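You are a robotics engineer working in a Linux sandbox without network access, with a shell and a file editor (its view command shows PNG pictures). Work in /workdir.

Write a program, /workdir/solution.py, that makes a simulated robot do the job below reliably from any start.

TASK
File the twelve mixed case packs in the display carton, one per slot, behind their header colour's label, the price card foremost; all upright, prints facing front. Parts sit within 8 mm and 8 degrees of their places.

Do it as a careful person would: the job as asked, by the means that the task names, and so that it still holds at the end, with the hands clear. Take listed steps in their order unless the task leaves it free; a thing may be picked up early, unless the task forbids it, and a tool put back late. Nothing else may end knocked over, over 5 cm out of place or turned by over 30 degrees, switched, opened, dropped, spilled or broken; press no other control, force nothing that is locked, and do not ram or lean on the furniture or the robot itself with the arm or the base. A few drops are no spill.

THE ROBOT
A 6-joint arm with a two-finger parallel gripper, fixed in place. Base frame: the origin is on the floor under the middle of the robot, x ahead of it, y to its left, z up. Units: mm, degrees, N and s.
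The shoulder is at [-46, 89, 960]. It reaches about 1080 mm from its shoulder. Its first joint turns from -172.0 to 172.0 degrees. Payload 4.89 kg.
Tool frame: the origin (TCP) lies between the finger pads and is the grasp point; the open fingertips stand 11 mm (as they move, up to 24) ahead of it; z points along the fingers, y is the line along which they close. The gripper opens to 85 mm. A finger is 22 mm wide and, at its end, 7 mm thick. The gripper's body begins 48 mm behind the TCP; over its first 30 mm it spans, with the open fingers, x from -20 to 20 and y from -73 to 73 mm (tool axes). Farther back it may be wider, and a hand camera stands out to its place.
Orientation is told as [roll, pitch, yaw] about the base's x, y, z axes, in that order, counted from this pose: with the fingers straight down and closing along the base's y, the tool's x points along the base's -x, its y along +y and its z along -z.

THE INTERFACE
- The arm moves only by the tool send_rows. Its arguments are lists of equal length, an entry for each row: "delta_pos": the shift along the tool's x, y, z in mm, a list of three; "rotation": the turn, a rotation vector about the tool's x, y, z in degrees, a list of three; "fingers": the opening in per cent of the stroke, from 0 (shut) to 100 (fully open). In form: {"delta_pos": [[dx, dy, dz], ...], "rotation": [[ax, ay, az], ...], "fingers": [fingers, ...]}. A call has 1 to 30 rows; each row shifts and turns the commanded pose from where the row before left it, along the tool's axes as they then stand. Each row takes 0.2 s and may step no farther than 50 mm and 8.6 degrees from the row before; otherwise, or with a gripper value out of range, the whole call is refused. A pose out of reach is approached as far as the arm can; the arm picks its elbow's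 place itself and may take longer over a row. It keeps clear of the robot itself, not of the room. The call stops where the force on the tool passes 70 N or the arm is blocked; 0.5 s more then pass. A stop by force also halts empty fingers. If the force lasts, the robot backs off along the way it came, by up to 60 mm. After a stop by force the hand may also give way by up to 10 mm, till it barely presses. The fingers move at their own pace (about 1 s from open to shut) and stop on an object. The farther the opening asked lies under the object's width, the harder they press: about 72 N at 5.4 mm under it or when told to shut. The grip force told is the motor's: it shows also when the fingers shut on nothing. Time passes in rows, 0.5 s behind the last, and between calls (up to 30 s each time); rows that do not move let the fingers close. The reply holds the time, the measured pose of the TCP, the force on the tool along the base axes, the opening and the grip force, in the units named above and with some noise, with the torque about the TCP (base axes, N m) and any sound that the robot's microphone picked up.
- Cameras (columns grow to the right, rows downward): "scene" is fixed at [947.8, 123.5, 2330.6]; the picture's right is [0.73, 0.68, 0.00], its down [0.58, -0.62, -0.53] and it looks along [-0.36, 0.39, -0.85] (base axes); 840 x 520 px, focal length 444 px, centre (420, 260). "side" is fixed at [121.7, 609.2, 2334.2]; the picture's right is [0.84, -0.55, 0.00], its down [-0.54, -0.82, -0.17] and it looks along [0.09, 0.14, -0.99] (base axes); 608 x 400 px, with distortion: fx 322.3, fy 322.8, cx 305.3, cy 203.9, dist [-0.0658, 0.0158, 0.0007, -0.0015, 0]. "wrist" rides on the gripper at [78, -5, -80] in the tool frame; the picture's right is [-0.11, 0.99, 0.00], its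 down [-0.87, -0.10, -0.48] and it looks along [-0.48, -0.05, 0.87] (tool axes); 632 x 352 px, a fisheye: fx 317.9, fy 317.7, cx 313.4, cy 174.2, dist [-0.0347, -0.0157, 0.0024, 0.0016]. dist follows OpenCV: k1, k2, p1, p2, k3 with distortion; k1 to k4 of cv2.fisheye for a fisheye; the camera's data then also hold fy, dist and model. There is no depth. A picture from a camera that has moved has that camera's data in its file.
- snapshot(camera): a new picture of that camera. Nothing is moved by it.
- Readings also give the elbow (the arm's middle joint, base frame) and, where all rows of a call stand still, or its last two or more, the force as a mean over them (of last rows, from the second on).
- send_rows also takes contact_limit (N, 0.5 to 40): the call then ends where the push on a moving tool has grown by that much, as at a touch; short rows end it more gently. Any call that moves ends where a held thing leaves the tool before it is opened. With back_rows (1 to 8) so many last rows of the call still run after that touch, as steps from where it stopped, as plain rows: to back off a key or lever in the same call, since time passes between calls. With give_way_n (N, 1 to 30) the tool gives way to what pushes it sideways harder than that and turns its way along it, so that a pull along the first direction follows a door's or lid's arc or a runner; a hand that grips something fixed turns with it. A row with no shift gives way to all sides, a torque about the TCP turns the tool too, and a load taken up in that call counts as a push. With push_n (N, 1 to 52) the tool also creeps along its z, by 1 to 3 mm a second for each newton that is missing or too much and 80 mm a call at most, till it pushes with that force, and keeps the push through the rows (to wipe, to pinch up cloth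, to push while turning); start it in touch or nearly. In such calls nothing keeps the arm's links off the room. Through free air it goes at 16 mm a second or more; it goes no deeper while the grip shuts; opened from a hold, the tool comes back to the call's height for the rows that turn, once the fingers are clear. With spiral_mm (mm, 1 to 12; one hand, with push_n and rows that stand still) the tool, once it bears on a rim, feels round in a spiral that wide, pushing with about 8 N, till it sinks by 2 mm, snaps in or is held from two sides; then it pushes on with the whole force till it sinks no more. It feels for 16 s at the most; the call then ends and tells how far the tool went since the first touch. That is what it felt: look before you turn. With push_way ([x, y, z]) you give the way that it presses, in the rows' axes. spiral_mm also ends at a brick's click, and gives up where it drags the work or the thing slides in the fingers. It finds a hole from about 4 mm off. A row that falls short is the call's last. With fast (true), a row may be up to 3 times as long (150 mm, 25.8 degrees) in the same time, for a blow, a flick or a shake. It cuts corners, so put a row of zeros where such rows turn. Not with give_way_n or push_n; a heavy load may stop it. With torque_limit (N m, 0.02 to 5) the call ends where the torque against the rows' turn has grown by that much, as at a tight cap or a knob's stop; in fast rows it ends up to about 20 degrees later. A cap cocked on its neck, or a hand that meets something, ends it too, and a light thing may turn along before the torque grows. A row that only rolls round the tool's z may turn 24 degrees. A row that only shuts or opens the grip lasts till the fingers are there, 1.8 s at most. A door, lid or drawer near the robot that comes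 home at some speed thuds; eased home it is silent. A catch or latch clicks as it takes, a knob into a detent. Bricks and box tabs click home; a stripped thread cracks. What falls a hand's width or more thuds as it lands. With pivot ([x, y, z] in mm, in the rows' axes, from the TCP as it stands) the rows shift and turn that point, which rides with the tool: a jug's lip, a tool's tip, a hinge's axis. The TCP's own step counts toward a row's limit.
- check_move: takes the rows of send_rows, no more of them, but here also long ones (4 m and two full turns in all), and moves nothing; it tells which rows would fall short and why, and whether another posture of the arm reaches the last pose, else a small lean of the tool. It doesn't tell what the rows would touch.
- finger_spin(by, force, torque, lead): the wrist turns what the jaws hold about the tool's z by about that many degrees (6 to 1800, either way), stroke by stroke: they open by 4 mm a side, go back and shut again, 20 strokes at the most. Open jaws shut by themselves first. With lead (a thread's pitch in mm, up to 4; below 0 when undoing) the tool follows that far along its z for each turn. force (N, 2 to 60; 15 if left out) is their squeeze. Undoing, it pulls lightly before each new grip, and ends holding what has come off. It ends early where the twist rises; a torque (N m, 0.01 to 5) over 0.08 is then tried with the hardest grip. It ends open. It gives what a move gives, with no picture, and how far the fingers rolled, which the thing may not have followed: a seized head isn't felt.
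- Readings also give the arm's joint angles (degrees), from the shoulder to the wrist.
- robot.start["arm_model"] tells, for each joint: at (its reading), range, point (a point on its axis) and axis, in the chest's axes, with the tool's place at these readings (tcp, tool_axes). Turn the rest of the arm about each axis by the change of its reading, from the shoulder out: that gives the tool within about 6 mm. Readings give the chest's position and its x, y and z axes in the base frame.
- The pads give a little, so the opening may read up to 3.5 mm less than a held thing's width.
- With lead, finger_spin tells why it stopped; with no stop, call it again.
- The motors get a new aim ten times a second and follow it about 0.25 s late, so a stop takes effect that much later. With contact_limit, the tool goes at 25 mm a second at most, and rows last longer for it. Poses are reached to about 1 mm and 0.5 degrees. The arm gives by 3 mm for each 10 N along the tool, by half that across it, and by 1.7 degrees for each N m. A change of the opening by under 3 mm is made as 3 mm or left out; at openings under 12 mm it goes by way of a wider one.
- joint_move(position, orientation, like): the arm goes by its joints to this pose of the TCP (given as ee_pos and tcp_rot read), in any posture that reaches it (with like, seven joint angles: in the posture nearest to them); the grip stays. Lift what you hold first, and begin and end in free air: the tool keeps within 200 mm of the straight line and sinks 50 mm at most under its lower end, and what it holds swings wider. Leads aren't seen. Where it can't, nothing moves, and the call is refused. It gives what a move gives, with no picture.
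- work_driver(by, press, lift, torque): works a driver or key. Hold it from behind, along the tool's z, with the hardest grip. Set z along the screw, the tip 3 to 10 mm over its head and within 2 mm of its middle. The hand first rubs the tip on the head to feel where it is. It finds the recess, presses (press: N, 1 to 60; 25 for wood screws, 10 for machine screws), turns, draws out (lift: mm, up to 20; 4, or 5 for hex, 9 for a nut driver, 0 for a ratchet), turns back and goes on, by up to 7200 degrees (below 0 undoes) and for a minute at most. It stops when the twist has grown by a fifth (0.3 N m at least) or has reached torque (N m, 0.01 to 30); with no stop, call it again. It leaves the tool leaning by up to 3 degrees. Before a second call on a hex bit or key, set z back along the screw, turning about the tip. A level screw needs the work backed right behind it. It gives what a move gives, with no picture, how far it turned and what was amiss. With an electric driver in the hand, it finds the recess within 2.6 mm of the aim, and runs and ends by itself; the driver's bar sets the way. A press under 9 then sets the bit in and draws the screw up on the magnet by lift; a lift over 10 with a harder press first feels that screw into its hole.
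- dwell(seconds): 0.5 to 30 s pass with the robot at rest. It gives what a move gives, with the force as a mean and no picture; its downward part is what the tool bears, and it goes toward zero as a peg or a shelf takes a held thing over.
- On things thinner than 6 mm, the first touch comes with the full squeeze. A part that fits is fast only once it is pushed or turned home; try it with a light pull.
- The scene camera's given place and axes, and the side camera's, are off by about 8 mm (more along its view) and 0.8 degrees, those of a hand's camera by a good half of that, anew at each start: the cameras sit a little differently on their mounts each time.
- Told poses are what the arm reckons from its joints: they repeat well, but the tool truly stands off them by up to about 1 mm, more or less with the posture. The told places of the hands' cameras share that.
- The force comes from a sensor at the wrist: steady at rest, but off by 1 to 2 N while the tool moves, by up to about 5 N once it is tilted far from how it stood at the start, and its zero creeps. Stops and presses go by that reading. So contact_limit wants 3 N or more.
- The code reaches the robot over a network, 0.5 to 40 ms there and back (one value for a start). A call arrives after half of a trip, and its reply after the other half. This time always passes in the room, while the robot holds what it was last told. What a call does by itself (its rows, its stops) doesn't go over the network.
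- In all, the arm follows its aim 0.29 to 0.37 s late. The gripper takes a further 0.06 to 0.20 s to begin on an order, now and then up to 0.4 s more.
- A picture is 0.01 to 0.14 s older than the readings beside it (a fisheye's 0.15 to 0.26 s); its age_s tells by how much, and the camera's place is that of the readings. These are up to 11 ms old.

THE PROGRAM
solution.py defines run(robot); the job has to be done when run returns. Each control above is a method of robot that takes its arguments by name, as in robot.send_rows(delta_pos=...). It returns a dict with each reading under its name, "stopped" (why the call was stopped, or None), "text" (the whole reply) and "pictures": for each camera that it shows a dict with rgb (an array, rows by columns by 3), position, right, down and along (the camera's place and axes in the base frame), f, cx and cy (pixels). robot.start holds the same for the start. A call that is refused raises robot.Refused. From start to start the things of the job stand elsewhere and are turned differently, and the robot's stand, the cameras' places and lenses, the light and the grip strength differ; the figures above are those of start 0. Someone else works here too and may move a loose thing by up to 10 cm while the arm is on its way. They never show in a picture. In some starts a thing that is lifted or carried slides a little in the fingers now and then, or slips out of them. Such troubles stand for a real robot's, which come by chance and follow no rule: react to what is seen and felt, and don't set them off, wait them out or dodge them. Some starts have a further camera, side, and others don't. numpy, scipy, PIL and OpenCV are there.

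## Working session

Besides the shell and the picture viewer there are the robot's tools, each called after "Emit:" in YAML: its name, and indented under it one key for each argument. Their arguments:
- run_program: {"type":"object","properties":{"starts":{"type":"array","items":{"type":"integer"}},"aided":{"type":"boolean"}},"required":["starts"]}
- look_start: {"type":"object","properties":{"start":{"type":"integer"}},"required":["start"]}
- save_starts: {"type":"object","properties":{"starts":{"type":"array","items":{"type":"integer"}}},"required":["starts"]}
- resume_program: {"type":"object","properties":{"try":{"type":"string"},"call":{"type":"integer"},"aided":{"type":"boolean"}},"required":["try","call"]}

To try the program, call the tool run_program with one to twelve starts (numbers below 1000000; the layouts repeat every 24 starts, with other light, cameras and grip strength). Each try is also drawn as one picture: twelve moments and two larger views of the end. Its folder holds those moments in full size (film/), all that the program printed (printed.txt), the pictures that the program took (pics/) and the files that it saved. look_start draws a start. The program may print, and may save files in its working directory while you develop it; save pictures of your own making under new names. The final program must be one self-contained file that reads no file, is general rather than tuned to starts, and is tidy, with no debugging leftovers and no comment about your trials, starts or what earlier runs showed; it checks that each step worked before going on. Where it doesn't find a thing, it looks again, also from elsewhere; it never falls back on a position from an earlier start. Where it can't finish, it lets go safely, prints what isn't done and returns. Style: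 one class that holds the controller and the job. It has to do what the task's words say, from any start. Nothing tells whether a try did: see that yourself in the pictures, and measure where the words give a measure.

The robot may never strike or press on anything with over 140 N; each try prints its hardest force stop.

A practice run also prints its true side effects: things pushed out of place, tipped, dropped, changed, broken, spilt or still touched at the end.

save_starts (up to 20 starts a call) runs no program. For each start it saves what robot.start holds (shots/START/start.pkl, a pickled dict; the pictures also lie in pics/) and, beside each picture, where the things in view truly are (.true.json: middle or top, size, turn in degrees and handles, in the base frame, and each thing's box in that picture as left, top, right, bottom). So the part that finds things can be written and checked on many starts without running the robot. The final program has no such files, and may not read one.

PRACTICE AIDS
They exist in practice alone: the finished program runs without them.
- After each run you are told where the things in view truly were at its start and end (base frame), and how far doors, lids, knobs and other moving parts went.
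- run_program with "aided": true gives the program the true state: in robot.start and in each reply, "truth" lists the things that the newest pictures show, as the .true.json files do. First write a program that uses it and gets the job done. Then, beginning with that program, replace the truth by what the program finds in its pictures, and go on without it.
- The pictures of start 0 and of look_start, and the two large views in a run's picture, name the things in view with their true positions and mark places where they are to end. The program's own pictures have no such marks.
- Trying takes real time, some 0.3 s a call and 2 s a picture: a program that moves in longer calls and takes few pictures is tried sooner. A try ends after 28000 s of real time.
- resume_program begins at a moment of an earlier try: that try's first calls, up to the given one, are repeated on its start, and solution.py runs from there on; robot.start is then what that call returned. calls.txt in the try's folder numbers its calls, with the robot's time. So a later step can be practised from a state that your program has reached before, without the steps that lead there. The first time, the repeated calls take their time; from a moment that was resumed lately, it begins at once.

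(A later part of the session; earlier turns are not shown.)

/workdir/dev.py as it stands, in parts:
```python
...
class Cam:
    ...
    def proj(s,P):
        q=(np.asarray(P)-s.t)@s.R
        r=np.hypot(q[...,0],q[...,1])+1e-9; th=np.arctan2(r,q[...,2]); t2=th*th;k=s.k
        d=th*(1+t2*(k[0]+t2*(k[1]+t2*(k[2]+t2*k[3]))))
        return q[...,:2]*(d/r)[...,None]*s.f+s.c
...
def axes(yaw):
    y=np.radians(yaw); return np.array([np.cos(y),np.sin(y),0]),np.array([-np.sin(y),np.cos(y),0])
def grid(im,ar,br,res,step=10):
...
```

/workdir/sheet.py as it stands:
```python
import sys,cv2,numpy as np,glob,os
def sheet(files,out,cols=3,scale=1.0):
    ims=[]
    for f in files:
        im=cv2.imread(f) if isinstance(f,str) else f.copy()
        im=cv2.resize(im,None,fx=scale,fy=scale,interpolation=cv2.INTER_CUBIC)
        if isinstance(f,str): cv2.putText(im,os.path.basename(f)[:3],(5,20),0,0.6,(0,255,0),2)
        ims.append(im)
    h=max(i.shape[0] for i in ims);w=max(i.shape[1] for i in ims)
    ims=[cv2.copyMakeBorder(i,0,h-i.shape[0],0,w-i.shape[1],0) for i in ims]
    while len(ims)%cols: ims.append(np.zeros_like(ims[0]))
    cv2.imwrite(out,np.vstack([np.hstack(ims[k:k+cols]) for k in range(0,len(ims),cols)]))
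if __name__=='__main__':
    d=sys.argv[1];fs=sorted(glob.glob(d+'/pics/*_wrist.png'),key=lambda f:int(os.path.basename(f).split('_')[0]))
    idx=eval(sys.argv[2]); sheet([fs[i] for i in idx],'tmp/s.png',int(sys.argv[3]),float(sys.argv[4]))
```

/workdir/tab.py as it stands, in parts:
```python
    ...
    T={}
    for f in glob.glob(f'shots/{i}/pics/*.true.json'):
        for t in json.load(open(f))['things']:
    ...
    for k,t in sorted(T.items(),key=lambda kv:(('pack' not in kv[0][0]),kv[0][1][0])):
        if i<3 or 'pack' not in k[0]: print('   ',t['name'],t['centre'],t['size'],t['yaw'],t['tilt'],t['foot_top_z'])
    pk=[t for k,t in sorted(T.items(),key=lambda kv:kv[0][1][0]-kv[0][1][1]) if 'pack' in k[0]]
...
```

View /workdir/tmp/s.png

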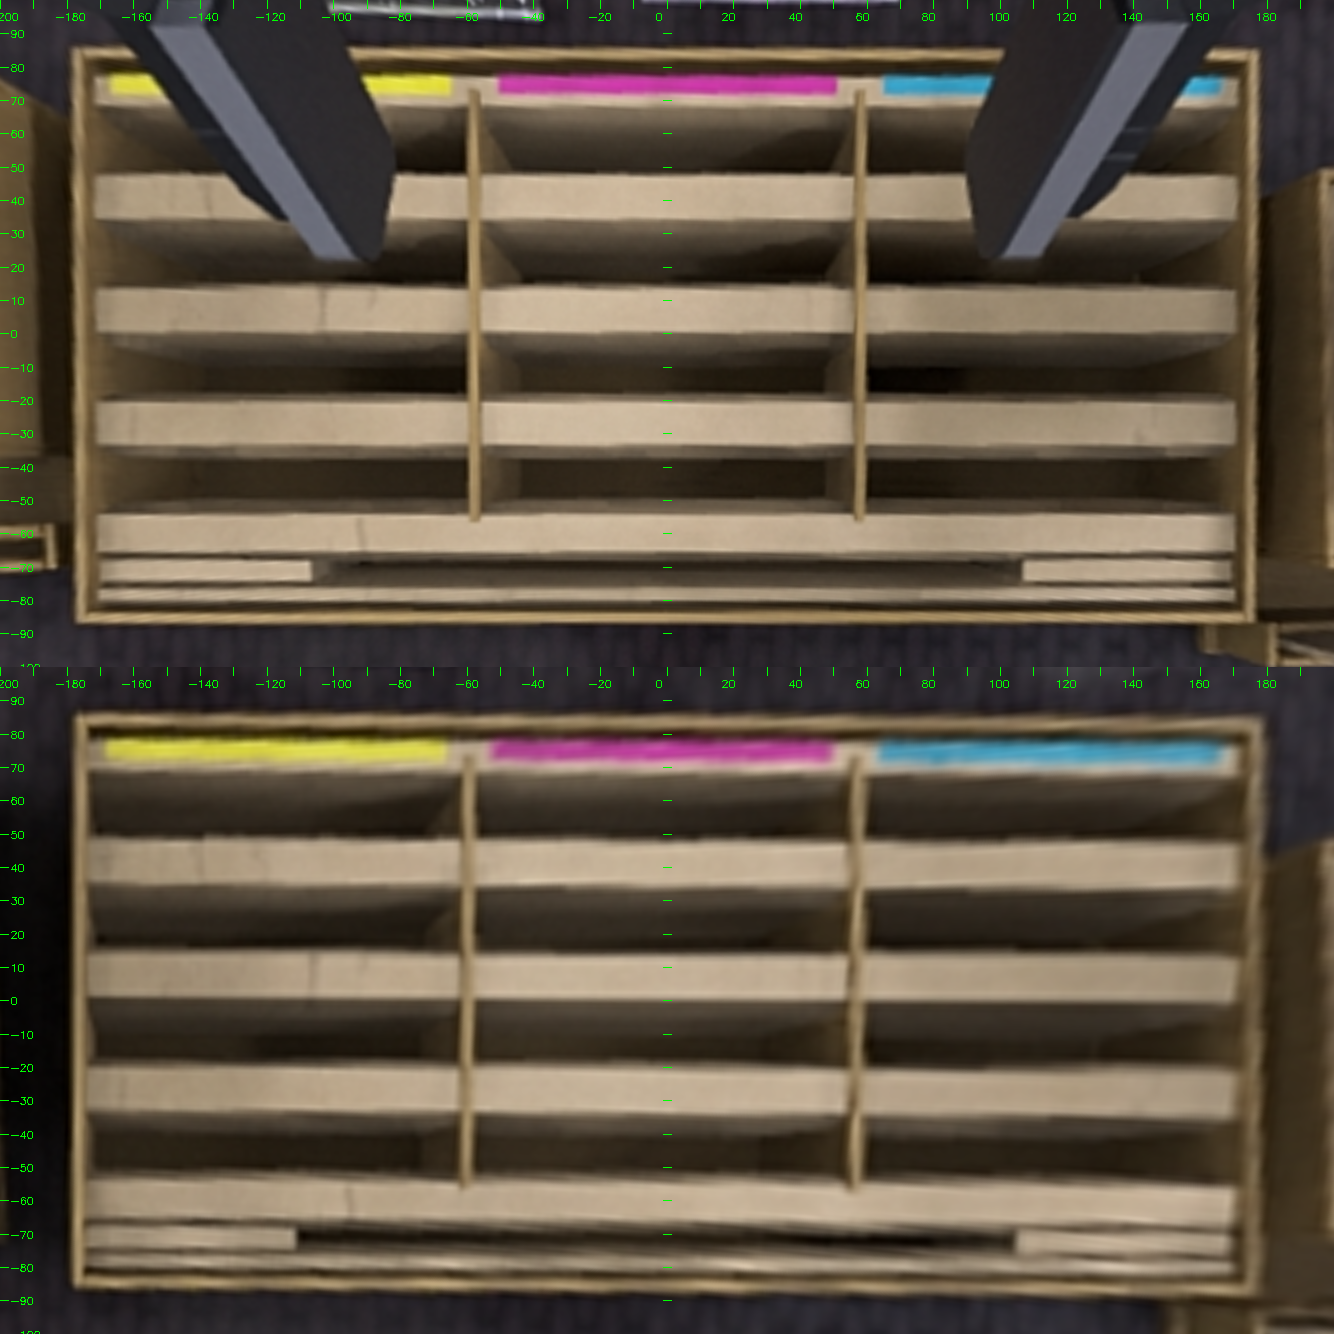

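```bash
cd /workdir && cat >> dev.py <<'E'
from scipy.ndimage import map_coordinates,gaussian_gradient_magnitude
def tomo(cams,o,a,b,along,br,zr,res=0.125):
    acc=0;B,Z=np.meshgrid(np.arange(br[0],br[1],res),np.arange(zr[1],zr[0],-res))
    for c in cams:
        g=np.sqrt(c.rgb[...,:2].astype(np.float32).mean(2));m=0
        for t in along:
            uv=c.proj(np.array(o)+t*a+B[...,None]*b+Z[...,None]*np.array([0,0,np.linalg.norm(b)])).astype(np.float32)
            m=m+cv2.remap(g,uv[...,0],uv[...,1],cv2.INTER_CUBIC,borderMode=cv2.BORDER_REPLICATE)
        e=gaussian_gradient_magnitude(m/len(along),1.5)
        from scipy.ndimage import gaussian_laplace
        acc=acc+np.maximum(0,-gaussian_laplace(e,2))**.7
    acc=np.clip(acc/np.percentile(acc,99.9),0,1)
    return grid(np.repeat((acc*255).astype(np.uint8)[...,None],3,2),br,zr,res,5)
E
python3 - <<'E'
from dev import *
P=pickle.load(open('runs/004_start3/pics.pkl','rb'))
x=np.load('tmp/cal3.npy')
cams=[Cam(p['pictures']['wrist'],x) for p in P]
a,b=axes(-39.1);s=354/328
for i,c in enumerate(cams): print(i,(np.array([a,b,[0,0,1]])@(c.t-[475,570,742])).round(),end=';')
im=tomo([cams[i] for i in (0,1,2,3,4,5,7,10,11)],[475,570,742.3],a*s,b*s,np.linspace(-30,30,15),(-90,90),(25,75))
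im2=tomo([cams[i] for i in (0,1,2,3,4,5,7,10,11)],[475,570,742.3],a*s,b*s,np.linspace(-140,-110,15),(-90,90),(25,75))
cv2.imwrite('tmp/s.png',np.vstack([im,im2]))
E
```

```text
0 [  24. -251.  530.];1 [ 21. -80. 545.];2 [  9. -44. 288.];3 [  12. -228.  198.];4 [  20. -233.  452.];5 [-156.  -65.  416.];6 [  20. -232.  453.];7 [-255.  -85.  483.];8 [-109. -141.  404.];9 [-128.  -60.  448.];10 [-256. -235.  387.];11 [-252. -328.  251.];12 [-256. -235.  388.];13 [-410. -158.  402.];14 [-402.  -78.  445.];15 [ 387. -111.  477.];16 [ 532. -166.  398.];17 [515. -83. 442.];18 [ 388. -259.  381.];19 [ 390. -353.  244.];20 [ 387. -259.  382.];21 [ 232. -182.  396.];22 [ 240. -103.  439.];
```

View /workdir/tmp/s.png

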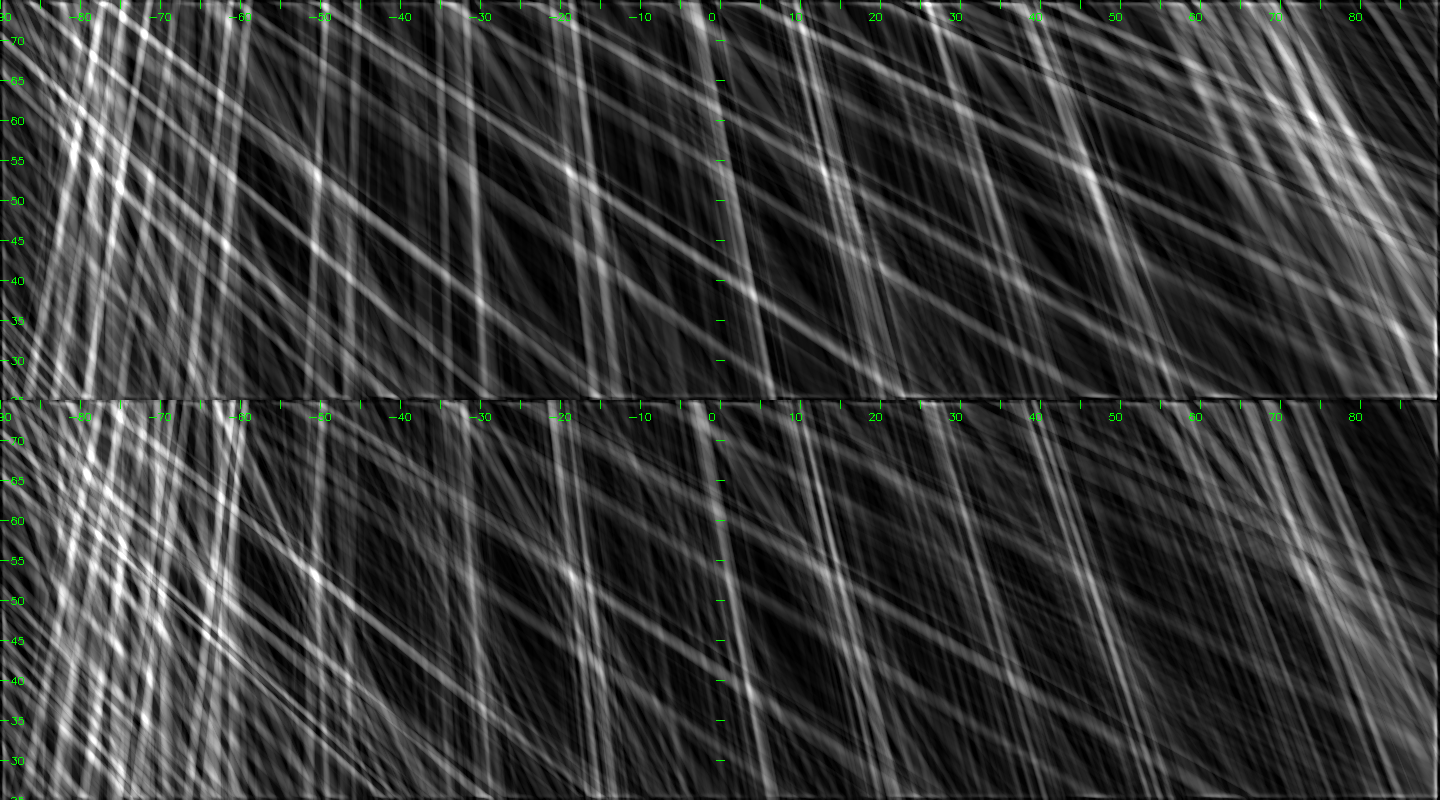

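```bash
cd /workdir && cat > reach.py <<'E'
from dev import *
import json,glob
R0=np.diag([-1.,1,-1])
def span(p,R):
    W=p-242*R[:,2]-[60,0,960]
    q=np.arctan2(W[1],W[0])-np.arcsin(134/np.hypot(*W[:2]))
    n=np.array([-np.sin(q),np.cos(q),0]);k=np.cross(n,R[:,2]);k/=np.linalg.norm(k)
    return np.linalg.norm(W+100*k-134*n)
def tool(yaw,tilt=0): return Rot.from_euler('ZY',[yaw,-tilt],degrees=True).as_matrix()@R0
def truth(i):
    T={}
    for f in glob.glob(f'shots/{i}/pics/*.true.json'):
        for t in json.load(open(f))['things']: T[(t['name'],tuple(t['centre']))]=t
    return list(T.values())
if __name__=='__main__':
  for i in range(24):
    T=truth(i);pk=sorted([t for t in T if 'topped' in t['name']],key=lambda t:t['centre'][0]-t['centre'][1])
    top=pk[0]['foot_top_z'][1];s=pk[0]['size'][2]/234
    D=[t for t in T if 'display' in t['name']]
    m=(np.array(pk[5]['centre'])+pk[6]['centre'])/2;d=np.array(pk[6]['centre'])-pk[5]['centre']
    c,y=(np.array(D[0]['centre']),D[0]['yaw']) if D else (m-[14,14,0],np.degrees(np.arctan2(d[1],d[0])))
    a,b=axes(y);o=[]
    for tilt in (0,10,20):
        o.append(max(span(np.array([*t['centre'][:2],top-10+65]),tool(t['yaw']%180,tilt)) for t in pk))
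    o2=[]
    for lift in (65,0):
        o2.append(max(span(np.array([*(c+s*(a*x+b*55.5))[:2],top-10+lift]),tool(y)) for x in(-108,0,108)))
    rel=[(np.array([a,b])@(np.array(pk[k]['centre'])-c)/s).round() for k in (0,5,6,11)]
    print(i,np.round(o),np.round(o2),bool(D),rel, round((pk[0]['yaw']-y)%180-90),round((pk[11]['yaw']-y)%180-90))
E
python3 reach.py | sed 's/array//g'; python3 - <<'E'
import pickle,numpy as np
for i in range(24):
    s=pickle.load(open(f'/workdir/shots/{i}/start.pkl','rb'));w=s['pictures']['wrist'];R0=np.diag([-1.,1,-1])
    print(i,(R0@(w['position']-s['ee_pos'])).round(),(R0@w['along']).round(2),(R0@w['right']).round(2),w['cy'],end=' | ' if i%2==0 else '\n')
E
```

```text
0 [759. 715. 672.] [694. 666.] True [([-398.,   49.]), ([-231.,   76.]), ([233., -41.]), ([402., -38.])] 9 1
1 [859. 819. 781.] [766. 741.] True [([-395.,   80.]), ([-227.,   63.]), ([252.,  -5.]), ([417., -38.])] -6 -12
2 [735. 692. 650.] [691. 664.] False [([-403.,  -11.]), ([-238.,   21.]), ([237.,  21.]), ([406.,  16.])] 11 -2
3 [814. 773. 734.] [748. 721.] True [([-391.,   13.]), ([-223.,   21.]), ([204.,  -9.]), ([374.,  -4.])] 3 2
4 [843. 803. 764.] [805. 781.] False [([-377.,    1.]), ([-214.,   19.]), ([206.,  19.]), ([373.,  41.])] 6 7
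5 [811. 774. 739.] [723. 695.] False [([-377.,   37.]), ([-207.,   18.]), ([211.,  18.]), ([380.,  10.])] -6 -4
6 [860. 820. 780.] [803. 779.] False [([-393.,   40.]), ([-225.,   20.]), ([230.,  20.]), ([399.,  13.])] -7 -2
7 [806. 768. 730.] [742. 713.] False [([-379.,   14.]), ([-210.,   18.]), ([208.,  18.]), ([378.,  30.])] 1 4
8 [835. 792. 749.] [770. 744.] True [([-395.,   -7.]), ([-226.,    2.]), ([251.,  56.]), ([416.,  19.])] 3 -13
9 [823. 783. 745.] [780. 754.] True [([-397.,  -24.]), ([-226.,  -25.]), ([215.,  47.]), ([384.,  55.])] 0 3
10 [791. 755. 718.] [710. 681.] False [([-378.,    7.]), ([-215.,   18.]), ([208.,  18.]), ([383.,  33.])] 4 5
11 [847. 809. 773.] [798. 772.] False [([-382.,   59.]), ([-224.,   19.]), ([227.,  19.]), ([394., -10.])] -14 -10
12 [829. 795. 760.] [725. 699.] False [([-396.,   27.]), ([-227.,   20.]), ([234.,  20.]), ([404.,  27.])] -2 3
13 [745. 704. 664.] [696. 667.] True [([-384.,   49.]), ([-209.,   44.]), ([215., -25.]), ([385., -30.])] -2 -2
14 [827. 795. 764.] [763. 738.] True [([-385.,  -57.]), ([-214.,  -58.]), ([235.,  82.]), ([403.,  89.])] -1 3
15 [822. 781. 742.] [738. 713.] True [([-404.,  -32.]), ([-241.,   10.]), ([221.,  89.]), ([389., 108.])] 15 7
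16 [809. 769. 730.] [714. 689.] True [([-425.,  -69.]), ([-260.,  -40.]), ([238., 127.]), ([402., 160.])] 10 11
17 [784. 747. 711.] [728. 701.] True [([-395.,   64.]), ([-231.,   22.]), ([225., -22.]), ([392., -49.])] -14 -10
18 [801. 770. 740.] [714. 689.] True [([-425.,  117.]), ([-274.,   41.]), ([238., -24.]), ([405., -50.])] -27 -9
19 [819. 779. 740.] [705. 679.] True [([-396.,   62.]), ([-234.,   48.]), ([270.,  64.]), ([431.,  47.])] -5 -6
20 [836. 797. 759.] [783. 756.] False [([-374.,    3.]), ([-205.,   18.]), ([205.,  18.]), ([380.,  30.])] 5 4
21 [760. 728. 697.] [691. 663.] True [([-388.,   -4.]), ([-221.,  -32.]), ([218.,  57.]), ([386.,  80.])] -10 8
22 [795. 760. 726.] [728. 702.] True [([-383.,    8.]), ([-215.,  -12.]), ([242.,  -5.]), ([401.,  57.])] -7 21
23 [851. 806. 763.] [819. 797.] False [([-413.,  -11.]), ([-246.,   20.]), ([247.,  20.]), ([409., -31.])] 11 -17
0 [ 78.  -6. -80.] [-0.48 -0.05  0.88] [-0.11  0.99 -0.  ] 174.2 | 1 [ 82.   2. -78.] [-0.48 -0.03  0.87] [-0.02  1.    0.02] 167.4
2 [ 81.  -2. -78.] [-0.36 -0.01  0.93] [-0.07  1.   -0.02] 181.5 | 3 [ 78.  -6. -79.] [-0.51  0.05  0.86] [ 0.    1.   -0.05] 174.2
4 [ 77.  -4. -83.] [-0.47  0.04  0.88] [-0.06  1.   -0.08] 183.1 | 5 [ 84.   3. -80.] [-0.44 -0.01  0.9 ] [0.04 1.   0.03] 180.2
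6 [ 80.   1. -82.] [-0.49  0.06  0.87] [ 0.09  1.   -0.01] 173.8 | 7 [ 80.  -2. -78.] [-0.42  0.03  0.91] [-0.    1.   -0.03] 178.0
8 [ 80.  -3. -81.] [-0.39  0.01  0.92] [-0.04  1.   -0.03] 185.3 | 9 [ 77.  -1. -83.] [-0.35  0.    0.94] [0.04 1.   0.01] 176.9
10 [ 86.   2. -80.] [-0.37  0.06  0.93] [ 0.05  1.   -0.04] 178.6 | 11 [ 79.  -5. -77.] [-0.39 -0.01  0.92] [0.05 1.   0.03] 179.9
12 [ 79.   1. -77.] [-0.43 -0.04  0.9 ] [-0.01  1.    0.04] 176.1 | 13 [ 85.  -4. -79.] [-0.4   0.06  0.92] [ 0.09  1.   -0.03] 178.4
14 [ 82.  -3. -79.] [-0.44  0.01  0.9 ] [0.08 1.   0.03] 175.1 | 15 [ 82.  -1. -80.] [-0.36 -0.02  0.93] [-0.07  1.   -0.  ] 172.2
16 [ 78.   3. -77.] [-0.37 -0.04  0.93] [-0.06  1.    0.02] 173.5 | 17 [ 81.   2. -81.] [-0.46 -0.03  0.89] [-0.09  1.   -0.01] 172.8
18 [ 80.  -2. -79.] [-0.44  0.03  0.9 ] [ 0.05  1.   -0.01] 175.8 | 19 [ 77.   4. -77.] [-0.45  0.01  0.9 ] [0.09 1.   0.03] 174.6
20 [ 80.  -2. -81.] [-0.41 -0.06  0.91] [-0.11  0.99  0.02] 184.5 | 21 [ 80.   3. -79.] [-0.47  0.    0.88] [0.02 1.   0.01] 174.3
22 [ 77.  -6. -80.] [-0.47  0.01  0.88] [-0.04  1.   -0.03] 165.4 | 23 [ 75.  -3. -77.] [-0.49  0.    0.87] [0.09 1.   0.04] 180.6
```

```bash
cd /workdir && cat > solution.py <<'E'
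import numpy as np, pickle, time
from scipy.spatial.transform import Rotation as Rot
R0=np.diag([-1.,1,-1]);UP=np.array([0,0,1.])
def pose(r): return np.array(r['ee_pos'],float), Rot.from_euler('xyz',r['tcp_rot'],degrees=True).as_matrix()@R0
def tool(yaw,tilt=0): return Rot.from_euler('ZY',[yaw,-tilt],degrees=True).as_matrix()@R0
def axes(yaw):
    y=np.radians(yaw); return np.array([np.cos(y),np.sin(y),0]),np.array([-np.sin(y),np.cos(y),0])
def span(p,R):
    W=p-242*R[:,2]-[60,0,960]
    q=np.arctan2(W[1],W[0])-np.arcsin(134/np.hypot(*W[:2]))
    n=np.array([-np.sin(q),np.cos(q),0]);k=np.cross(n,R[:,2]);k/=np.linalg.norm(k)
    return np.linalg.norm(W+100*k-134*n)
class C:
    def __init__(s,robot):
        s.r=robot; s.last=robot.start; s.p,s.R=pose(s.last); s.f=100
        w=robot.start['pictures']['wrist']
        s.cR=s.R.T@np.array([w['right'],w['down'],w['along']]).T; s.ct=s.R.T@(w['position']-s.p)
        s.pics=[];s.T=robot.start['truth']
    def path(s,way,f=None,step=40,**k):
        if f is not None: s.f=f
        d=[];ro=[];pc,Rc=s.p,s.R
        for p,R in way:
            rv=Rot.from_matrix(Rc.T@R).as_rotvec(degrees=True)
            n=int(max(1,np.ceil(np.linalg.norm(p-pc)/step),np.ceil(np.linalg.norm(rv)/8)))
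            for i in range(n):
                d.append((Rc.T@(p-pc)/n).tolist());ro.append((rv/n).tolist()); Rc=Rc@Rot.from_rotvec(rv/n,degrees=True).as_matrix()
            pc=p
        for i in range(0,len(d),30):
            m=len(d[i:i+30])
            s.last=s.r.send_rows(delta_pos=d[i:i+30],rotation=ro[i:i+30],fingers=[s.f]*m,**k)
            if s.last['stopped']: break
        s.p,s.R=pose(s.last);L=s.last
        extra=[l for l in L['text'].split('\n') if l.split(':')[0] not in ('time','ee_pos','tcp_rot','wrist_force','ft_torque','grip_width','grasp_force','joint angles','elbow','chest position','chest axes',"joints allow a turn about the tool's z of")]
        print('  mv',np.round(p),'e',np.round(s.p-p,1),np.round(Rot.from_matrix(s.R@R.T).as_rotvec(degrees=True),1),L['stopped'],L['time'],L['wrist_force'],L['grip_width'],L['grasp_force'],extra)
    def goto(s,p,R=None,f=None,**k): s.path([(np.array(p,float),s.R if R is None else R)],f,**k)
    def snap(s,tag,cam='wrist'):
        r=s.r.snapshot(camera=cam); r['tag']=tag; r['state']={k:v for k,v in s.last.items() if k!='pictures'}; s.pics.append(r); s.T=r['truth']; return r
    def look(s,tag,cam,target,yaw):
        d=target-cam;_,b=axes(yaw-90)
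        tilt=np.degrees(np.arctan2(d@b,-d[2])+np.arcsin(s.cR[0,2]))
        R=tool(yaw,tilt);p=cam-R@s.ct
        while span(p,R)>805: p[:2]-=5*p[:2]/np.linalg.norm(p[:2])
        s.goto(p,R); return s.snap(tag)
    def near(s,c,name):
        T=[t for t in s.T if name in t['name']]
        return min(T,key=lambda t:np.linalg.norm(np.array(t['centre'])-c)) if T else None
    def inhand(s,tag,name,h):
        s.snap(tag);t=s.near(s.p-UP*h,name)
        if t: print(tag,'in hand',(s.R.T@(np.array(t['centre'])-s.p)).round(1),t['yaw'],t['tilt'])
def job(c,robot):
    T=robot.start['truth']
    P=sorted([t for t in T if 'topped' in t['name']],key=lambda t:t['centre'][0]-t['centre'][1])
    top=P[0]['foot_top_z'][1];s=P[0]['size'][2]/233.6;z0=P[0]['foot_top_z'][0]-5*s
    m=(np.array(P[5]['centre'])+P[6]['centre'])/2;m[2]=z0
    c.goto([*c.p[:2],top+130]);a,b=axes(-45)
    c.look('far',m-260*b+500*UP,m,45)
    c.look('top',m-120*b+400*UP,m,45)
    D=c.near(m,'display');print(D)
    if D is None:
        c.look('top',m-60*b+300*UP,m,45);D=c.near(m,'display');print(D);c.goto([*c.p[:2],top+60])
    d=np.array([*D['centre'][:2],z0]);y=D['yaw'];a,b=axes(y);h=top-z0
    c.look('d0',d-40*b+(h+100)*UP,d+50*UP+20*b,y+90)
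    c.look('d1',d-100*a+(h+120)*UP,d+50*UP,y)
    c.look('d2',d-230*b+(h+80)*UP,d+50*UP+30*b,y+90)
    c.look('d3',d+100*a+(h+120)*UP,d+50*UP,y+180)
    for k,G in enumerate((P[:6],P[6:])):
        X=np.mean([t['centre'] for t in G],0);X[2]=z0;yy=G[0]['yaw']%180;aa,bb=axes(yy-90)
        c.look(f'c{k}a',X-100*bb+(h+150)*UP,X+100*UP,yy)
        c.look(f'c{k}b',X-220*bb+(h+110)*UP,X+130*UP,yy)
    # card
    t=c.near(m,'card');aa,bb=axes(t['yaw']);g=np.array([*t['centre'][:2],t['foot_top_z'][1]+4])
    print('card',t,c.near(g,'delivery'))
    cols={'y':-108,'p':0,'t':108};rows={k:[55.5,23.5,-8.5,-40.5] for k in cols}
    R=tool(t['yaw']);c.goto([*g[:2],top+50],R,f=18);c.snap('cardabove')
    c.goto(g+UP*110,R);c.snap('cardabove2');c.snap('cardscene','scene')
    c.goto(g+UP*40,R,contact_limit=5);c.snap('cardabove3')
    c.goto(g,R,contact_limit=5);c.snap('cardscene','scene');c.goto(c.p,f=0);c.inhand('cardgrip','card',45)
    c.goto(g+UP*75,R,step=20);c.inhand('cardlift','card',45)
    q=d-66.5*s*b;q[2]=g[2]
    c.path([(g+UP*75-30*bb,R),(q+UP*75-30*b,tool(y)),(q+UP*62,tool(y))]);c.inhand('cardover','card',45)
    c.goto(q,tool(y),contact_limit=5);c.inhand('cardin','card',45)
    c.goto(c.p,f=20);c.goto([*q[:2],top+50]);print(c.near(q,'card'))
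    for n,i in enumerate([5,4,3,2,1,0,6,7,8,9,10,11]):
        t=P[i];yy=t['yaw']%180;aa,bb=axes(yy-90);X=np.array([*t['centre'][:2],z0]);side=1 if i<6 else -1
        c.f=100
        c.look(f'face{n}',X-130*bb+side*110*aa+(h+110)*UP,X+h*.7*UP,yy+side*35)
        t=c.near(t['centre'],'topped');print('== pack',n,t['name'],t['centre'],t['yaw'],t['tilt'],'moved',np.array(t['centre'])-P[i]['centre'])
        G=P[:6] if i<6 else P[6:]
        X=np.array(t['centre']);X[2]=top-8
        tilt=0
        while span(X+UP*100,tool(yy,tilt))>805: tilt+=1
        R=tool(yy,tilt);print('tilt',tilt)
        c.goto(X+UP*50,R);c.snap(f'pre{n}');c.goto(c.p,f=30)
        c.goto(X,R,contact_limit=5);c.goto(c.p,f=0);c.inhand(f'grip{n}','topped',110)
        c.goto(X+UP*100,R,step=25);c.inhand(f'lift{n}','topped',110)
        k=t['name'][0];q=d+s*(cols[k]*a+rows[k].pop(0)*b);q[2]=X[2]
        yp=y if t['yaw']>0 else y+180
        Rp=tool(yp,tilt);lane=q-b*((q-d)@b+100*s)+UP*100
        o=X+UP*100-bb*125*s
        c.path([(o,R),(lane,Rp),(q+UP*100-b*min(30,(q-d)@b+45*s),Rp),(q+UP*60,Rp)]);c.goto(q+UP*60,Rp);c.inhand(f'over{n}','topped',110)
        print(c.near(d,'display'))
        c.goto(q,Rp,contact_limit=4)
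        c.goto(c.p,f=22);c.goto(c.p+UP*50);c.goto(c.p,f=100);c.snap(f'after{n}');t=c.near(q-UP*110,'topped')
        if t: print('placed',(np.array([a,b,UP])@(np.array(t['centre'])-d)/s).round(1),t['yaw']-y,t['tilt'])
    c.look('end',d-230*b+(h+130)*UP,d+100*UP,y+90)
    for k,G in enumerate((P[:6],P[6:])):
        X=np.mean([t['centre'] for t in G],0);X[2]=z0;yy=G[0]['yaw']%180;aa,bb=axes(yy-90)
        c.look(f'e{k}a',X-40*bb+(h+110)*UP,X+50*UP,yy)
        c.look(f'e{k}b',X-220*bb+(h+90)*UP,X+50*UP,yy)
        c.look(f'e{k}c',X-120*bb+(2*k-1)*140*aa+(h+90)*UP,X+50*UP,yy+(2*k-1)*50)
def run(robot):
    c=C(robot)
    try: job(c,robot)
    finally: pickle.dump(c.pics,open('pics.pkl','wb'))
    print(' '*3000)
E
```

```text
(no output)
```

Emit:
run_program:
  starts: [1]
  aided: true

```text
start 1: the program crashed; ended at 231 s after 176 calls; force stops 1, the hardest at 79 N; side effects: filed a1 on the floor; filed b3 on the floor; picture: runs/005_start1/film.png
truly, at the start (base frame, mm): yellow-topped case pack middle [273.0, 851.0, 863.0], turned 49.0 degrees; teal-topped case pack middle [247.0, 872.0, 863.0], turned 49.0 degrees; pink-topped case pack middle [222.0, 894.0, 863.0], turned 49.0 degrees; pink-topped case pack middle [762.0, 390.0, 863.0], turned -137.0 degrees; yellow-topped case pack middle [785.0, 366.0, 863.0], turned -137.0 degrees; teal-topped case pack middle [348.0, 786.0, 863.0], turned 49.0 degrees; pink-topped case pack middle [693.0, 463.0, 863.0], turned -137.0 degrees; yellow-topped case pack middle [715.0, 439.0, 863.0], turned -137.0 degrees; teal-topped case pack middle [297.0, 830.0, 863.0], turned 49.0 degrees; yellow-topped case pack middle [322.0, 808.0, 863.0], turned 49.0 degrees; teal-topped case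 pack middle [738.0, 415.0, 863.0], turned -137.0 degrees; pink-topped case pack middle [807.0, 343.0, 863.0], turned -137.0 degrees; price card middle [688.0, 349.0, 793.0], turned -47.0 degrees; display carton middle [494.0, 608.0, 772.0], turned -35.0 degrees
truly, at the end (base frame, mm): yellow-topped case pack middle [126.0, 436.0, 0.0], turned 71.0 degrees; teal-topped case pack middle [524.0, 451.0, 750.0], turned -28.0 degrees; pink-topped case pack middle [107.0, 1024.0, 863.0], turned 49.0 degrees; pink-topped case pack middle [632.0, 653.0, 863.0], turned -114.0 degrees; yellow-topped case pack middle [653.0, 643.0, 863.0], turned -114.0 degrees; teal-topped case pack middle [612.0, 595.0, 863.0], turned -24.0 degrees; pink-topped case pack middle [539.0, 690.0, 863.0], turned -114.0 degrees; yellow-topped case pack middle [562.0, 680.0, 863.0], turned -114.0 degrees; teal-topped case pack middle [441.0, 361.0, 0.0], turned 102.0 degrees; yellow-topped case pack middle [444.0, 714.0, 863.0], turned -43.0 degrees; teal-topped case pack middle [592.0, 670.0, 863.0], turned -114.0 degrees; pink-topped case pack middle [683.0, 630.0, 863.0], turned -114.0 degrees; price card middle [577.0, 580.0, 792.0], turned -24.0 degrees; delivery carton middle [604.0, 644.0, 772.0], turned -24.0 degrees; packed phone case middle [678.0, 818.0, 750.0], turned -29.0 degrees; screen glass middle [868.0, 627.0, 754.0], turned -62.0 degrees
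. 970.] e [ 0.1  0.6 -0.5] [-0.1  0.1  0.1] None 215.1 [0.8, -0.1, 0.3] 0.0 69.9 ['stops so far: 1, the hardest at 79 N']
  mv [558. 515. 970.] e [0. 0. 0.] [0. 0. 0.] None 216.3 [0.8, 0.0, 0.3] 18.6 0.1 ['mean force: [0.82, -0.07, 0.3]', 'stops so far: 1, the hardest at 79 N']
  mv [ 558.  515. 1020.] e [-0.1 -0.5  1.1] [0. 0. 0.] None 217.3 [0.4, -0.3, -0.3] 18.6 0.0 ['stops so far: 1, the hardest at 79 N']
  mv [ 558.  515. 1021.] e [ 0.   0.  -0.3] [ 0.   0.  -0.1] None 219.0 [0.1, -0.5, -0.2] 85.1 0.1 ['mean force: [0.17, -0.22, -0.07]', 'stops so far: 1, the hardest at 79 N']
placed [102.5  58.1 121.3] 11.0 5
  mv [ 643.  442. 1033.] e [-0.   0.  -0.7] [ 0.3 -0.2 -0. ] None 223.3 [-1.1, -0.3, -0.4] 85.1 0.1 ['stops so far: 1, the hardest at 79 N']
== pack 7 teal-topped case pack [609.0, 597.0, 863.0] -24.0 5 moved [-106.  158.    0.]
tilt 0
  mv [ 609.  597. 1020.] e [-0.9  0.3 -0.2] [-0.1  0.1 -0.2] None 224.9 [0.0, 0.0, 0.5] 85.1 0.0 ['stops so far: 1, the hardest at 79 N']
  mv [ 608.  597. 1020.] e [ 0.3 -0.7 -0.1] [0. 0. 0.] None 226.6 [-0.2, 0.3, 0.2] 25.1 0.1 ['mean force: [-0.11, 0.04, 0.2]', 'stops so far: 1, the hardest at 79 N']
  mv [609. 597. 970.] e [ 0.6 -0.3 31.3] [-0.1  0.1 -0.2] stopped in row 2: the force on the tool changed by as much as was asked; the commanded pose now lies on the row's line, as far along as the tool got 228.3 [0.2, -0.9, 0.7] 25.1 0.0 ['stops so far: 1, the hardest at 79 N', "stopped in row 2: the force on the tool changed by as much as was asked; the commanded pose now lies on the row's line, as far along as the tool got"]
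  mv [ 610.  597. 1001.] e [0.2 0.  0.9] [0. 0. 0.] None 229.6 [0.2, -0.8, 1.4] 0.0 65.9 ['mean force: [0.15, -0.76, 1.0]', 'stops so far: 1, the hardest at 79 N']
grip7 in hand [ -0.7  -2.7 139.2] -24.0 5
  mv [ 609.  597. 1070.] e [-0.4 -0.2 -0.7] [0.  0.  0.2] None 230.8 [0.0, -0.3, 0.3] 0.0 65.8 ['stops so far: 1, the hardest at 79 N']
lift7 in hand [ -1.2  -3.6 206.3] -24.0 5
Traceback (most recent call last):
  File "solution.py", line 113, in run
    try: job(c,robot)
         ~~~^^^^^^^^^
  File "solution.py", line 96, in job
    k=t['name'][0];q=d+s*(cols[k]*a+rows[k].pop(0)*b);q[2]=X[2]
                                    ~~~~~~~~~~~^^^
IndexError: pop from empty list
```

```bash
cd /workdir && sed -e "s/'mean force[^']*'//; s/'stops so far[^']*'//; s/the force on the tool changed by as much as was asked; the commanded pose now lies on the row's line, as far along as the tool got/TOUCH/g" runs/005_start1/printed.txt | cut -c1-230 | head -64
```

```text
  mv [ 241.  490. 1108.] e [-0.1 -0.4 -0.4] [0. 0. 0.] None 1.1 [0.2, 0.2, -0.6] 85.1 0.2 []
  mv [ 395.  496. 1164.] e [ 0.2  0.1 -0.3] [-0.1  0.1  0.1] None 2.9 [0.4, -0.3, 0.1] 85.1 0.0 []
  mv [ 482.  583. 1051.] e [ 0.5  0.8 -0.4] [ 0.1 -0.2  0.1] None 4.7 [0.3, 0.4, -0.1] 85.1 0.1 []
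{'name': 'display carton', 'centre': [494.0, 608.0, 772.0], 'size': [322.0, 156.0, 56.0], 'yaw': -35.0, 'tilt': 0, 'foot_top_z': [744.0, 799.0]}
  mv [505. 619. 980.] e [-0.9  0.   0.3] [-0.   0.3 -0.2] None 6.0 [0.6, 1.0, -0.3] 85.1 0.0 []
  mv [ 465.  626. 1006.] e [ 0.4 -0.5  1.2] [ 0.1  0.2 -0. ] None 9.1 [0.9, -0.5, 1.5] 85.1 0.0 []
  mv [ 421.  500. 1005.] e [ 0.2 -0.3 -0.3] [-0.2 -0.1  0.1] None 12.1 [0.0, -1.4, 0.4] 85.1 0.1 []
  mv [ 523.  590. 1006.] e [0.3 0.3 0.7] [ 0.3 -0.  -0. ] None 15.2 [-0.5, -0.4, -0.9] 85.1 0.0 []
  mv [ 255.  781. 1038.] e [-0.1 -0.3 -1.8] [-0.4 -0.2  0.1] None 18.3 [0.6, 0.7, -0.1] 85.1 0.1 []
  mv [ 208.  749. 1037.] e [0.5 0.6 0.4] [ 0. -0. -0.] None 19.7 [0.4, -1.1, -0.2] 85.1 0.1 []
  mv [ 728.  379. 1038.] e [-0.9 -0.5 -2.3] [ 0.3 -0.1  0.1] None 24.5 [0.6, 0.2, 0.2] 85.1 0.1 []
  mv [ 664.  320. 1037.] e [-0.9 -0.4  0.3] [-0.2  0.2 -0.2] None 26.0 [-0.1, -1.2, -0.1] 85.1 0.0 []
card {'name': 'price card', 'centre': [688.0, 349.0, 793.0], 'size': [195.0, 3.0, 88.0], 'yaw': -47.0, 'tilt': 0, 'foot_top_z': [749.0, 836.0]} {'name': 'delivery carton', 'centre': [735.0, 393.0, 772.0], 'size': [215.0, 144.0, 56
  mv [ 688.  349. 1028.] e [ 1.2 -0.8  0.1] [ 0.1  0.1 -0.2] None 29.9 [-0.2, -0.4, -0.2] 15.6 0.1 []
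  mv [688. 349. 950.] e [-0.7  0.3  1.4] [ 0.4 -0.2  0.3] None 31.0 [-1.1, -1.3, 3.6] 15.6 0.1 []
  mv [688. 349. 880.] e [ 0.3  0.6 75. ] [ 0.5 -0.4  0.3] stopped in row 1: TOUCH 32.1 [1.6, -0.4, 2.7] 15.6 0.0 ["stopped in row 1: TOUCH"]
  mv [688. 349. 840.] e [-1.000e-01  7.000e-01  1.159e+02] [ 0.4 -0.2  0.3] stopped in row 1: TOUCH 32.8 [-1.6, -2.1, 7.9] 15.6 0.1 ["stopped in row 1: TOUCH"]
  mv [688. 350. 956.] e [ 0.1  0.2 -1.2] [-0.6  0.   0. ] None 34.1 [0.3, -0.6, 0.3] 0.0 71.3 []
cardgrip in hand [-1.000e-01 -6.000e-01  1.617e+02] -47.0 0
  mv [688. 349. 915.] e [ 1.2 -0.1 13.1] [ 1.7 -2.  -0.1] None 35.2 [-0.9, -1.6, 27.3] 0.0 71.4 []
cardlift in hand [  1.3  -2.7 135.1] -47.0 2
  mv [457. 555. 902.] e [ 0.6 -8.8 33.1] [ 5.2 -2.5 -1.4] stopped in row 10: the force on the tool passed its limit at 79 N (the readings are from after the stop); the commanded pose is now the measured one 37.9 [1.4, -2.5, 7.5] 0
cardover in hand [-39.3  -0.4 142.1] -44.0 2
  mv [457. 555. 840.] e [  1.2 -10.   96.3] [ 4.1 -1.8 -1.5] stopped in row 1: TOUCH 38.9 [1.8, -2.7, 2.7] 0.0 0.3 [, "stopped in row 1: TOUCH"]
cardin in hand [-37.9   3.4 143.4] -44.0 2
  mv [458. 545. 936.] e [-1.1  0.2 -0.2] [-0.6  0.1  0.2] None 40.2 [1.5, -2.5, 1.4] 16.7 0.6 [, ]
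  mv [ 457.  555. 1028.] e [-0.2  0.5 -0.4] [-0.2 -0.1  0.2] None 41.5 [0.2, -0.5, -0.2] 16.7 0.1 []
{'name': 'price card', 'centre': [495.0, 535.0, 793.0], 'size': [195.0, 3.0, 88.0], 'yaw': -44.0, 'tilt': 2, 'foot_top_z': [749.0, 837.0]}
  mv [ 358.  714. 1033.] e [0.6 0.6 0.1] [-0.2  0.2  0. ] None 45.3 [0.1, -1.8, 1.0] 85.1 0.1 []
== pack 0 teal-topped case pack [229.0, 913.0, 863.0] 46.0 2 moved [-119.  127.    0.]
tilt 23
  mv [ 229.  913. 1020.] e [1.6 0.7 0.9] [ 0.2  0.1 -0.2] None 48.1 [-0.3, -1.9, 0.7] 85.1 0.3 []
  mv [ 231.  914. 1021.] e [-0.9  0.3 -0.9] [0. 0. 0.] None 50.6 [-0.1, -2.3, 0.5] 25.1 0.1 [, ]
  mv [229. 913. 970.] e [-0.5 -1.   0.9] [ 0.2  0.1 -0.2] None 53.3 [-0.4, -2.1, 1.0] 25.1 0.0 []
  mv [228. 912. 971.] e [-0.3  0.4  0.2] [-0.1  0.3 -0.5] None 54.9 [-1.5, -0.1, 1.1] 1.9 81.9 [, ]
grip0 in hand [ 40.8   1.9 100.1] 48.0 1
  mv [ 229.  913. 1070.] e [-0.3 -0.1 -1.3] [-0.3 -0.2  0.5] None 56.4 [-0.1, -1.9, 0.3] 1.9 82.4 []
lift0 in hand [41.   1.2 99.6] 50.0 0
  mv [ 612.  592. 1030.] e [2.1 1.8 0.8] [-0.3 -0.3  0.4] None 61.6 [-0.7, -0.9, -1.7] 1.9 81.9 []
  mv [ 612.  592. 1030.] e [0.2 0.4 0.7] [-0.2 -0.2 -0.1] None 62.5 [0.7, -0.4, -1.8] 1.9 82.3 []
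over0 in hand [40.5  0.1 99.8] -35.0 1
None
  mv [612. 592. 970.] e [ 0.6  0.3 51.8] [-0.  -0.2 -0.1] stopped in row 1: TOUCH 63.8 [0.2, -1.2, -0.6] 1.9 81.8 [, "stopped in row 1: TOUCH"]
  mv [ 612.  592. 1022.] e [-1.4  0.9  0. ] [0.5 0.5 0. ] None 65.1 [-0.9, -0.1, -2.0] 18.6 0.0 [, ]
  mv [ 611.  593. 1072.] e [ 0.4 -0.7  0.1] [ 0.1 -0.1  0. ] None 66.1 [-0.5, -0.6, -2.3] 18.6 0.0 []
  mv [ 612.  592. 1072.] e [0.1 0.  0. ] [0. 0. 0.] None 67.8 [-0.6, -0.5, -2.2] 84.7 0.1 [, ]
placed [111.6  18.4 116.2] 12.0 18
  mv [ 332.  736. 1033.] e [ 0.1  0.5 -0.7] [-0.1 -0.1 -0. ] None 71.6 [0.1, -2.0, 1.1] 84.7 0.0 []
== pack 1 yellow-topped case pack [206.0, 935.0, 863.0] 47.0 3 moved [-116.  127.    0.]
tilt 28
  mv [ 206.  935. 1020.] e [2.2 0.6 0.5] [ 0.1 -0.2  0.1] None 74.3 [-0.5, -3.1, 0.0] 84.7 0.2 []
  mv [ 208.  936. 1020.] e [-1.  -0.2  0.1] [0. 0. 0.] None 77.1 [-0.3, -2.2, 0.3] 25.1 0.1 [, ]
  mv [206. 935. 970.] e [-0.6  0.6 -0.6] [0.2 0.2 0. ] None 79.7 [0.4, -2.3, 0.8] 25.1 0.1 []
  mv [205. 936. 969.] e [-0.3  0.3  0. ] [ 0.2  0.3 -0.4] None 81.4 [-0.5, -1.5, 0.7] 1.9 82.0 [, ]
grip1 in hand [50.5  1.2 93.7] 49.0 1
  mv [ 206.  935. 1070.] e [-0.3 -0.1  0.5] [-0.7 -0.   0.4] None 83.1 [-0.8, -2.3, 0.0] 1.9 82.0 []
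lift1 in hand [50.2  0.8 93.9] 49.0 1
  mv [ 438.  713. 1030.] e [-0.4 -0.2 -0.2] [ 0.3 -0.3 -0.1] None 87.9 [-0.6, 0.3, -2.1] 1.9 81.7 []
  mv [ 438.  713. 1030.] e [-0.4 -0.1 -0.7] [-0.2  0.2 -0. ] None 88.8 [-1.0, 0.4, -2.2] 1.9 81.8 []
over1 in hand [49.9  0.3 93.9] -35.0 0
{'name': 'display carton', 'centre': [345.0, 768.0, 772.0], 'size': [322.0, 156.0, 56.0], 'yaw': -43.0, 'tilt': 0, 'foot_top_z': [744.0, 799.0]}
  mv [438. 713. 970.] e [-0.3 -0.5 43. ] [-0.1  0.1 -0.3] stopped in row 1: TOUCH 90.5 [-0.4, 0.0, -2.2] 1.9 82.9 [, "stopped in row 1: TOUCH"]
  mv [ 438.  713. 1013.] e [ 0.1 -0.1  0. ] [ 0.  -0.   0.5] None 91.8 [-0.5, 0.1, -2.5] 18.6 0.0 [, ]
  mv [ 438.  713. 1063.] e [-0.1  0.1  0. ] [0. 0. 0.] None 92.8 [-0.7, 0.7, -2.2] 18.6 0.0 []
```

View /workdir/runs/005_start1/film.png

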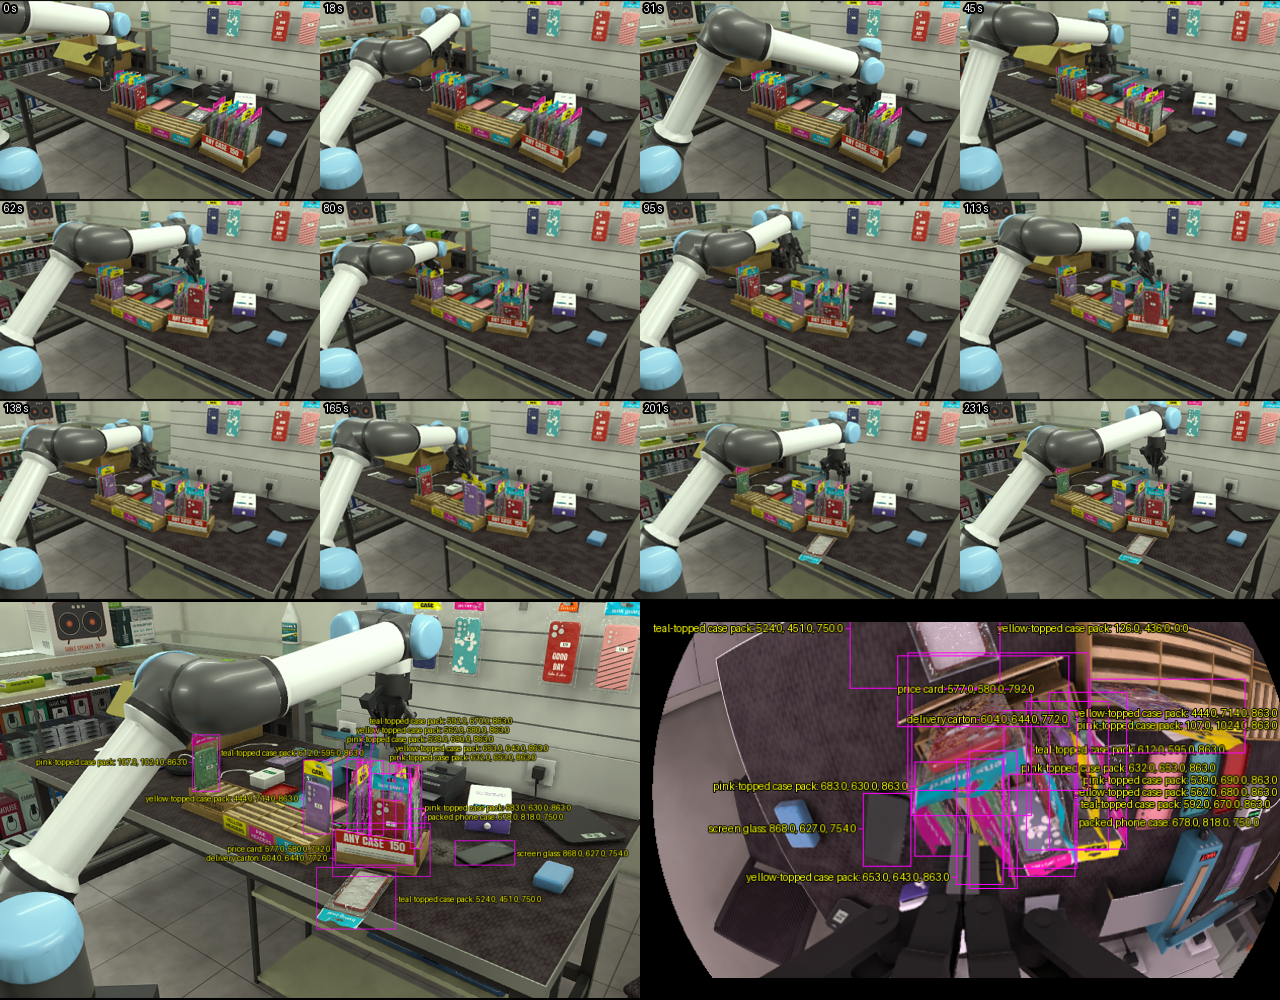

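```bash
cd /workdir && python3 - <<'E'
from dev import *
from sheet import sheet
R0=np.diag([-1.,1,-1])
def view(p,st,ax):
    pos=np.array(st['ee_pos']);R=Rot.from_euler('xyz',st['tcp_rot'],degrees=True).as_matrix()@R0
    print((R.T@(p['position']-pos)).round())
    A,B=np.meshgrid(np.arange(-130,130,.5),np.arange(230,-40,-.5))
    P=pos+A[...,None]*R[:,ax]-B[...,None]*R[:,2]-p['position']
    u=(P@p['right'])/(P@p['along'])*p['f']+p['cx'];v=(P@p['down'])/(P@p['along'])*p['f']+p['cy']
    im=cv2.remap(p['rgb'],u.astype('f'),v.astype('f'),cv2.INTER_CUBIC)
    return grid((255*(im/255)**.6).astype(np.uint8),(-130,130),(-40,230),.5)
s=pickle.load(open('shots/1/start.pkl','rb'));ims=[view(s['pictures']['scene'],s,0)]
s=pickle.load(open('shots/16/start.pkl','rb'));ims+=[view(s['pictures']['scene'],s,0)]
s=pickle.load(open('shots/18/start.pkl','rb'));ims+=[view(s['pictures']['scene'],s,1)]
sheet(ims,'tmp/s.png',3)
E
```

```text
[ -173. -1087.  -375.]
[  88. -717.  -83.]
[-1337.   698.  -838.]
```

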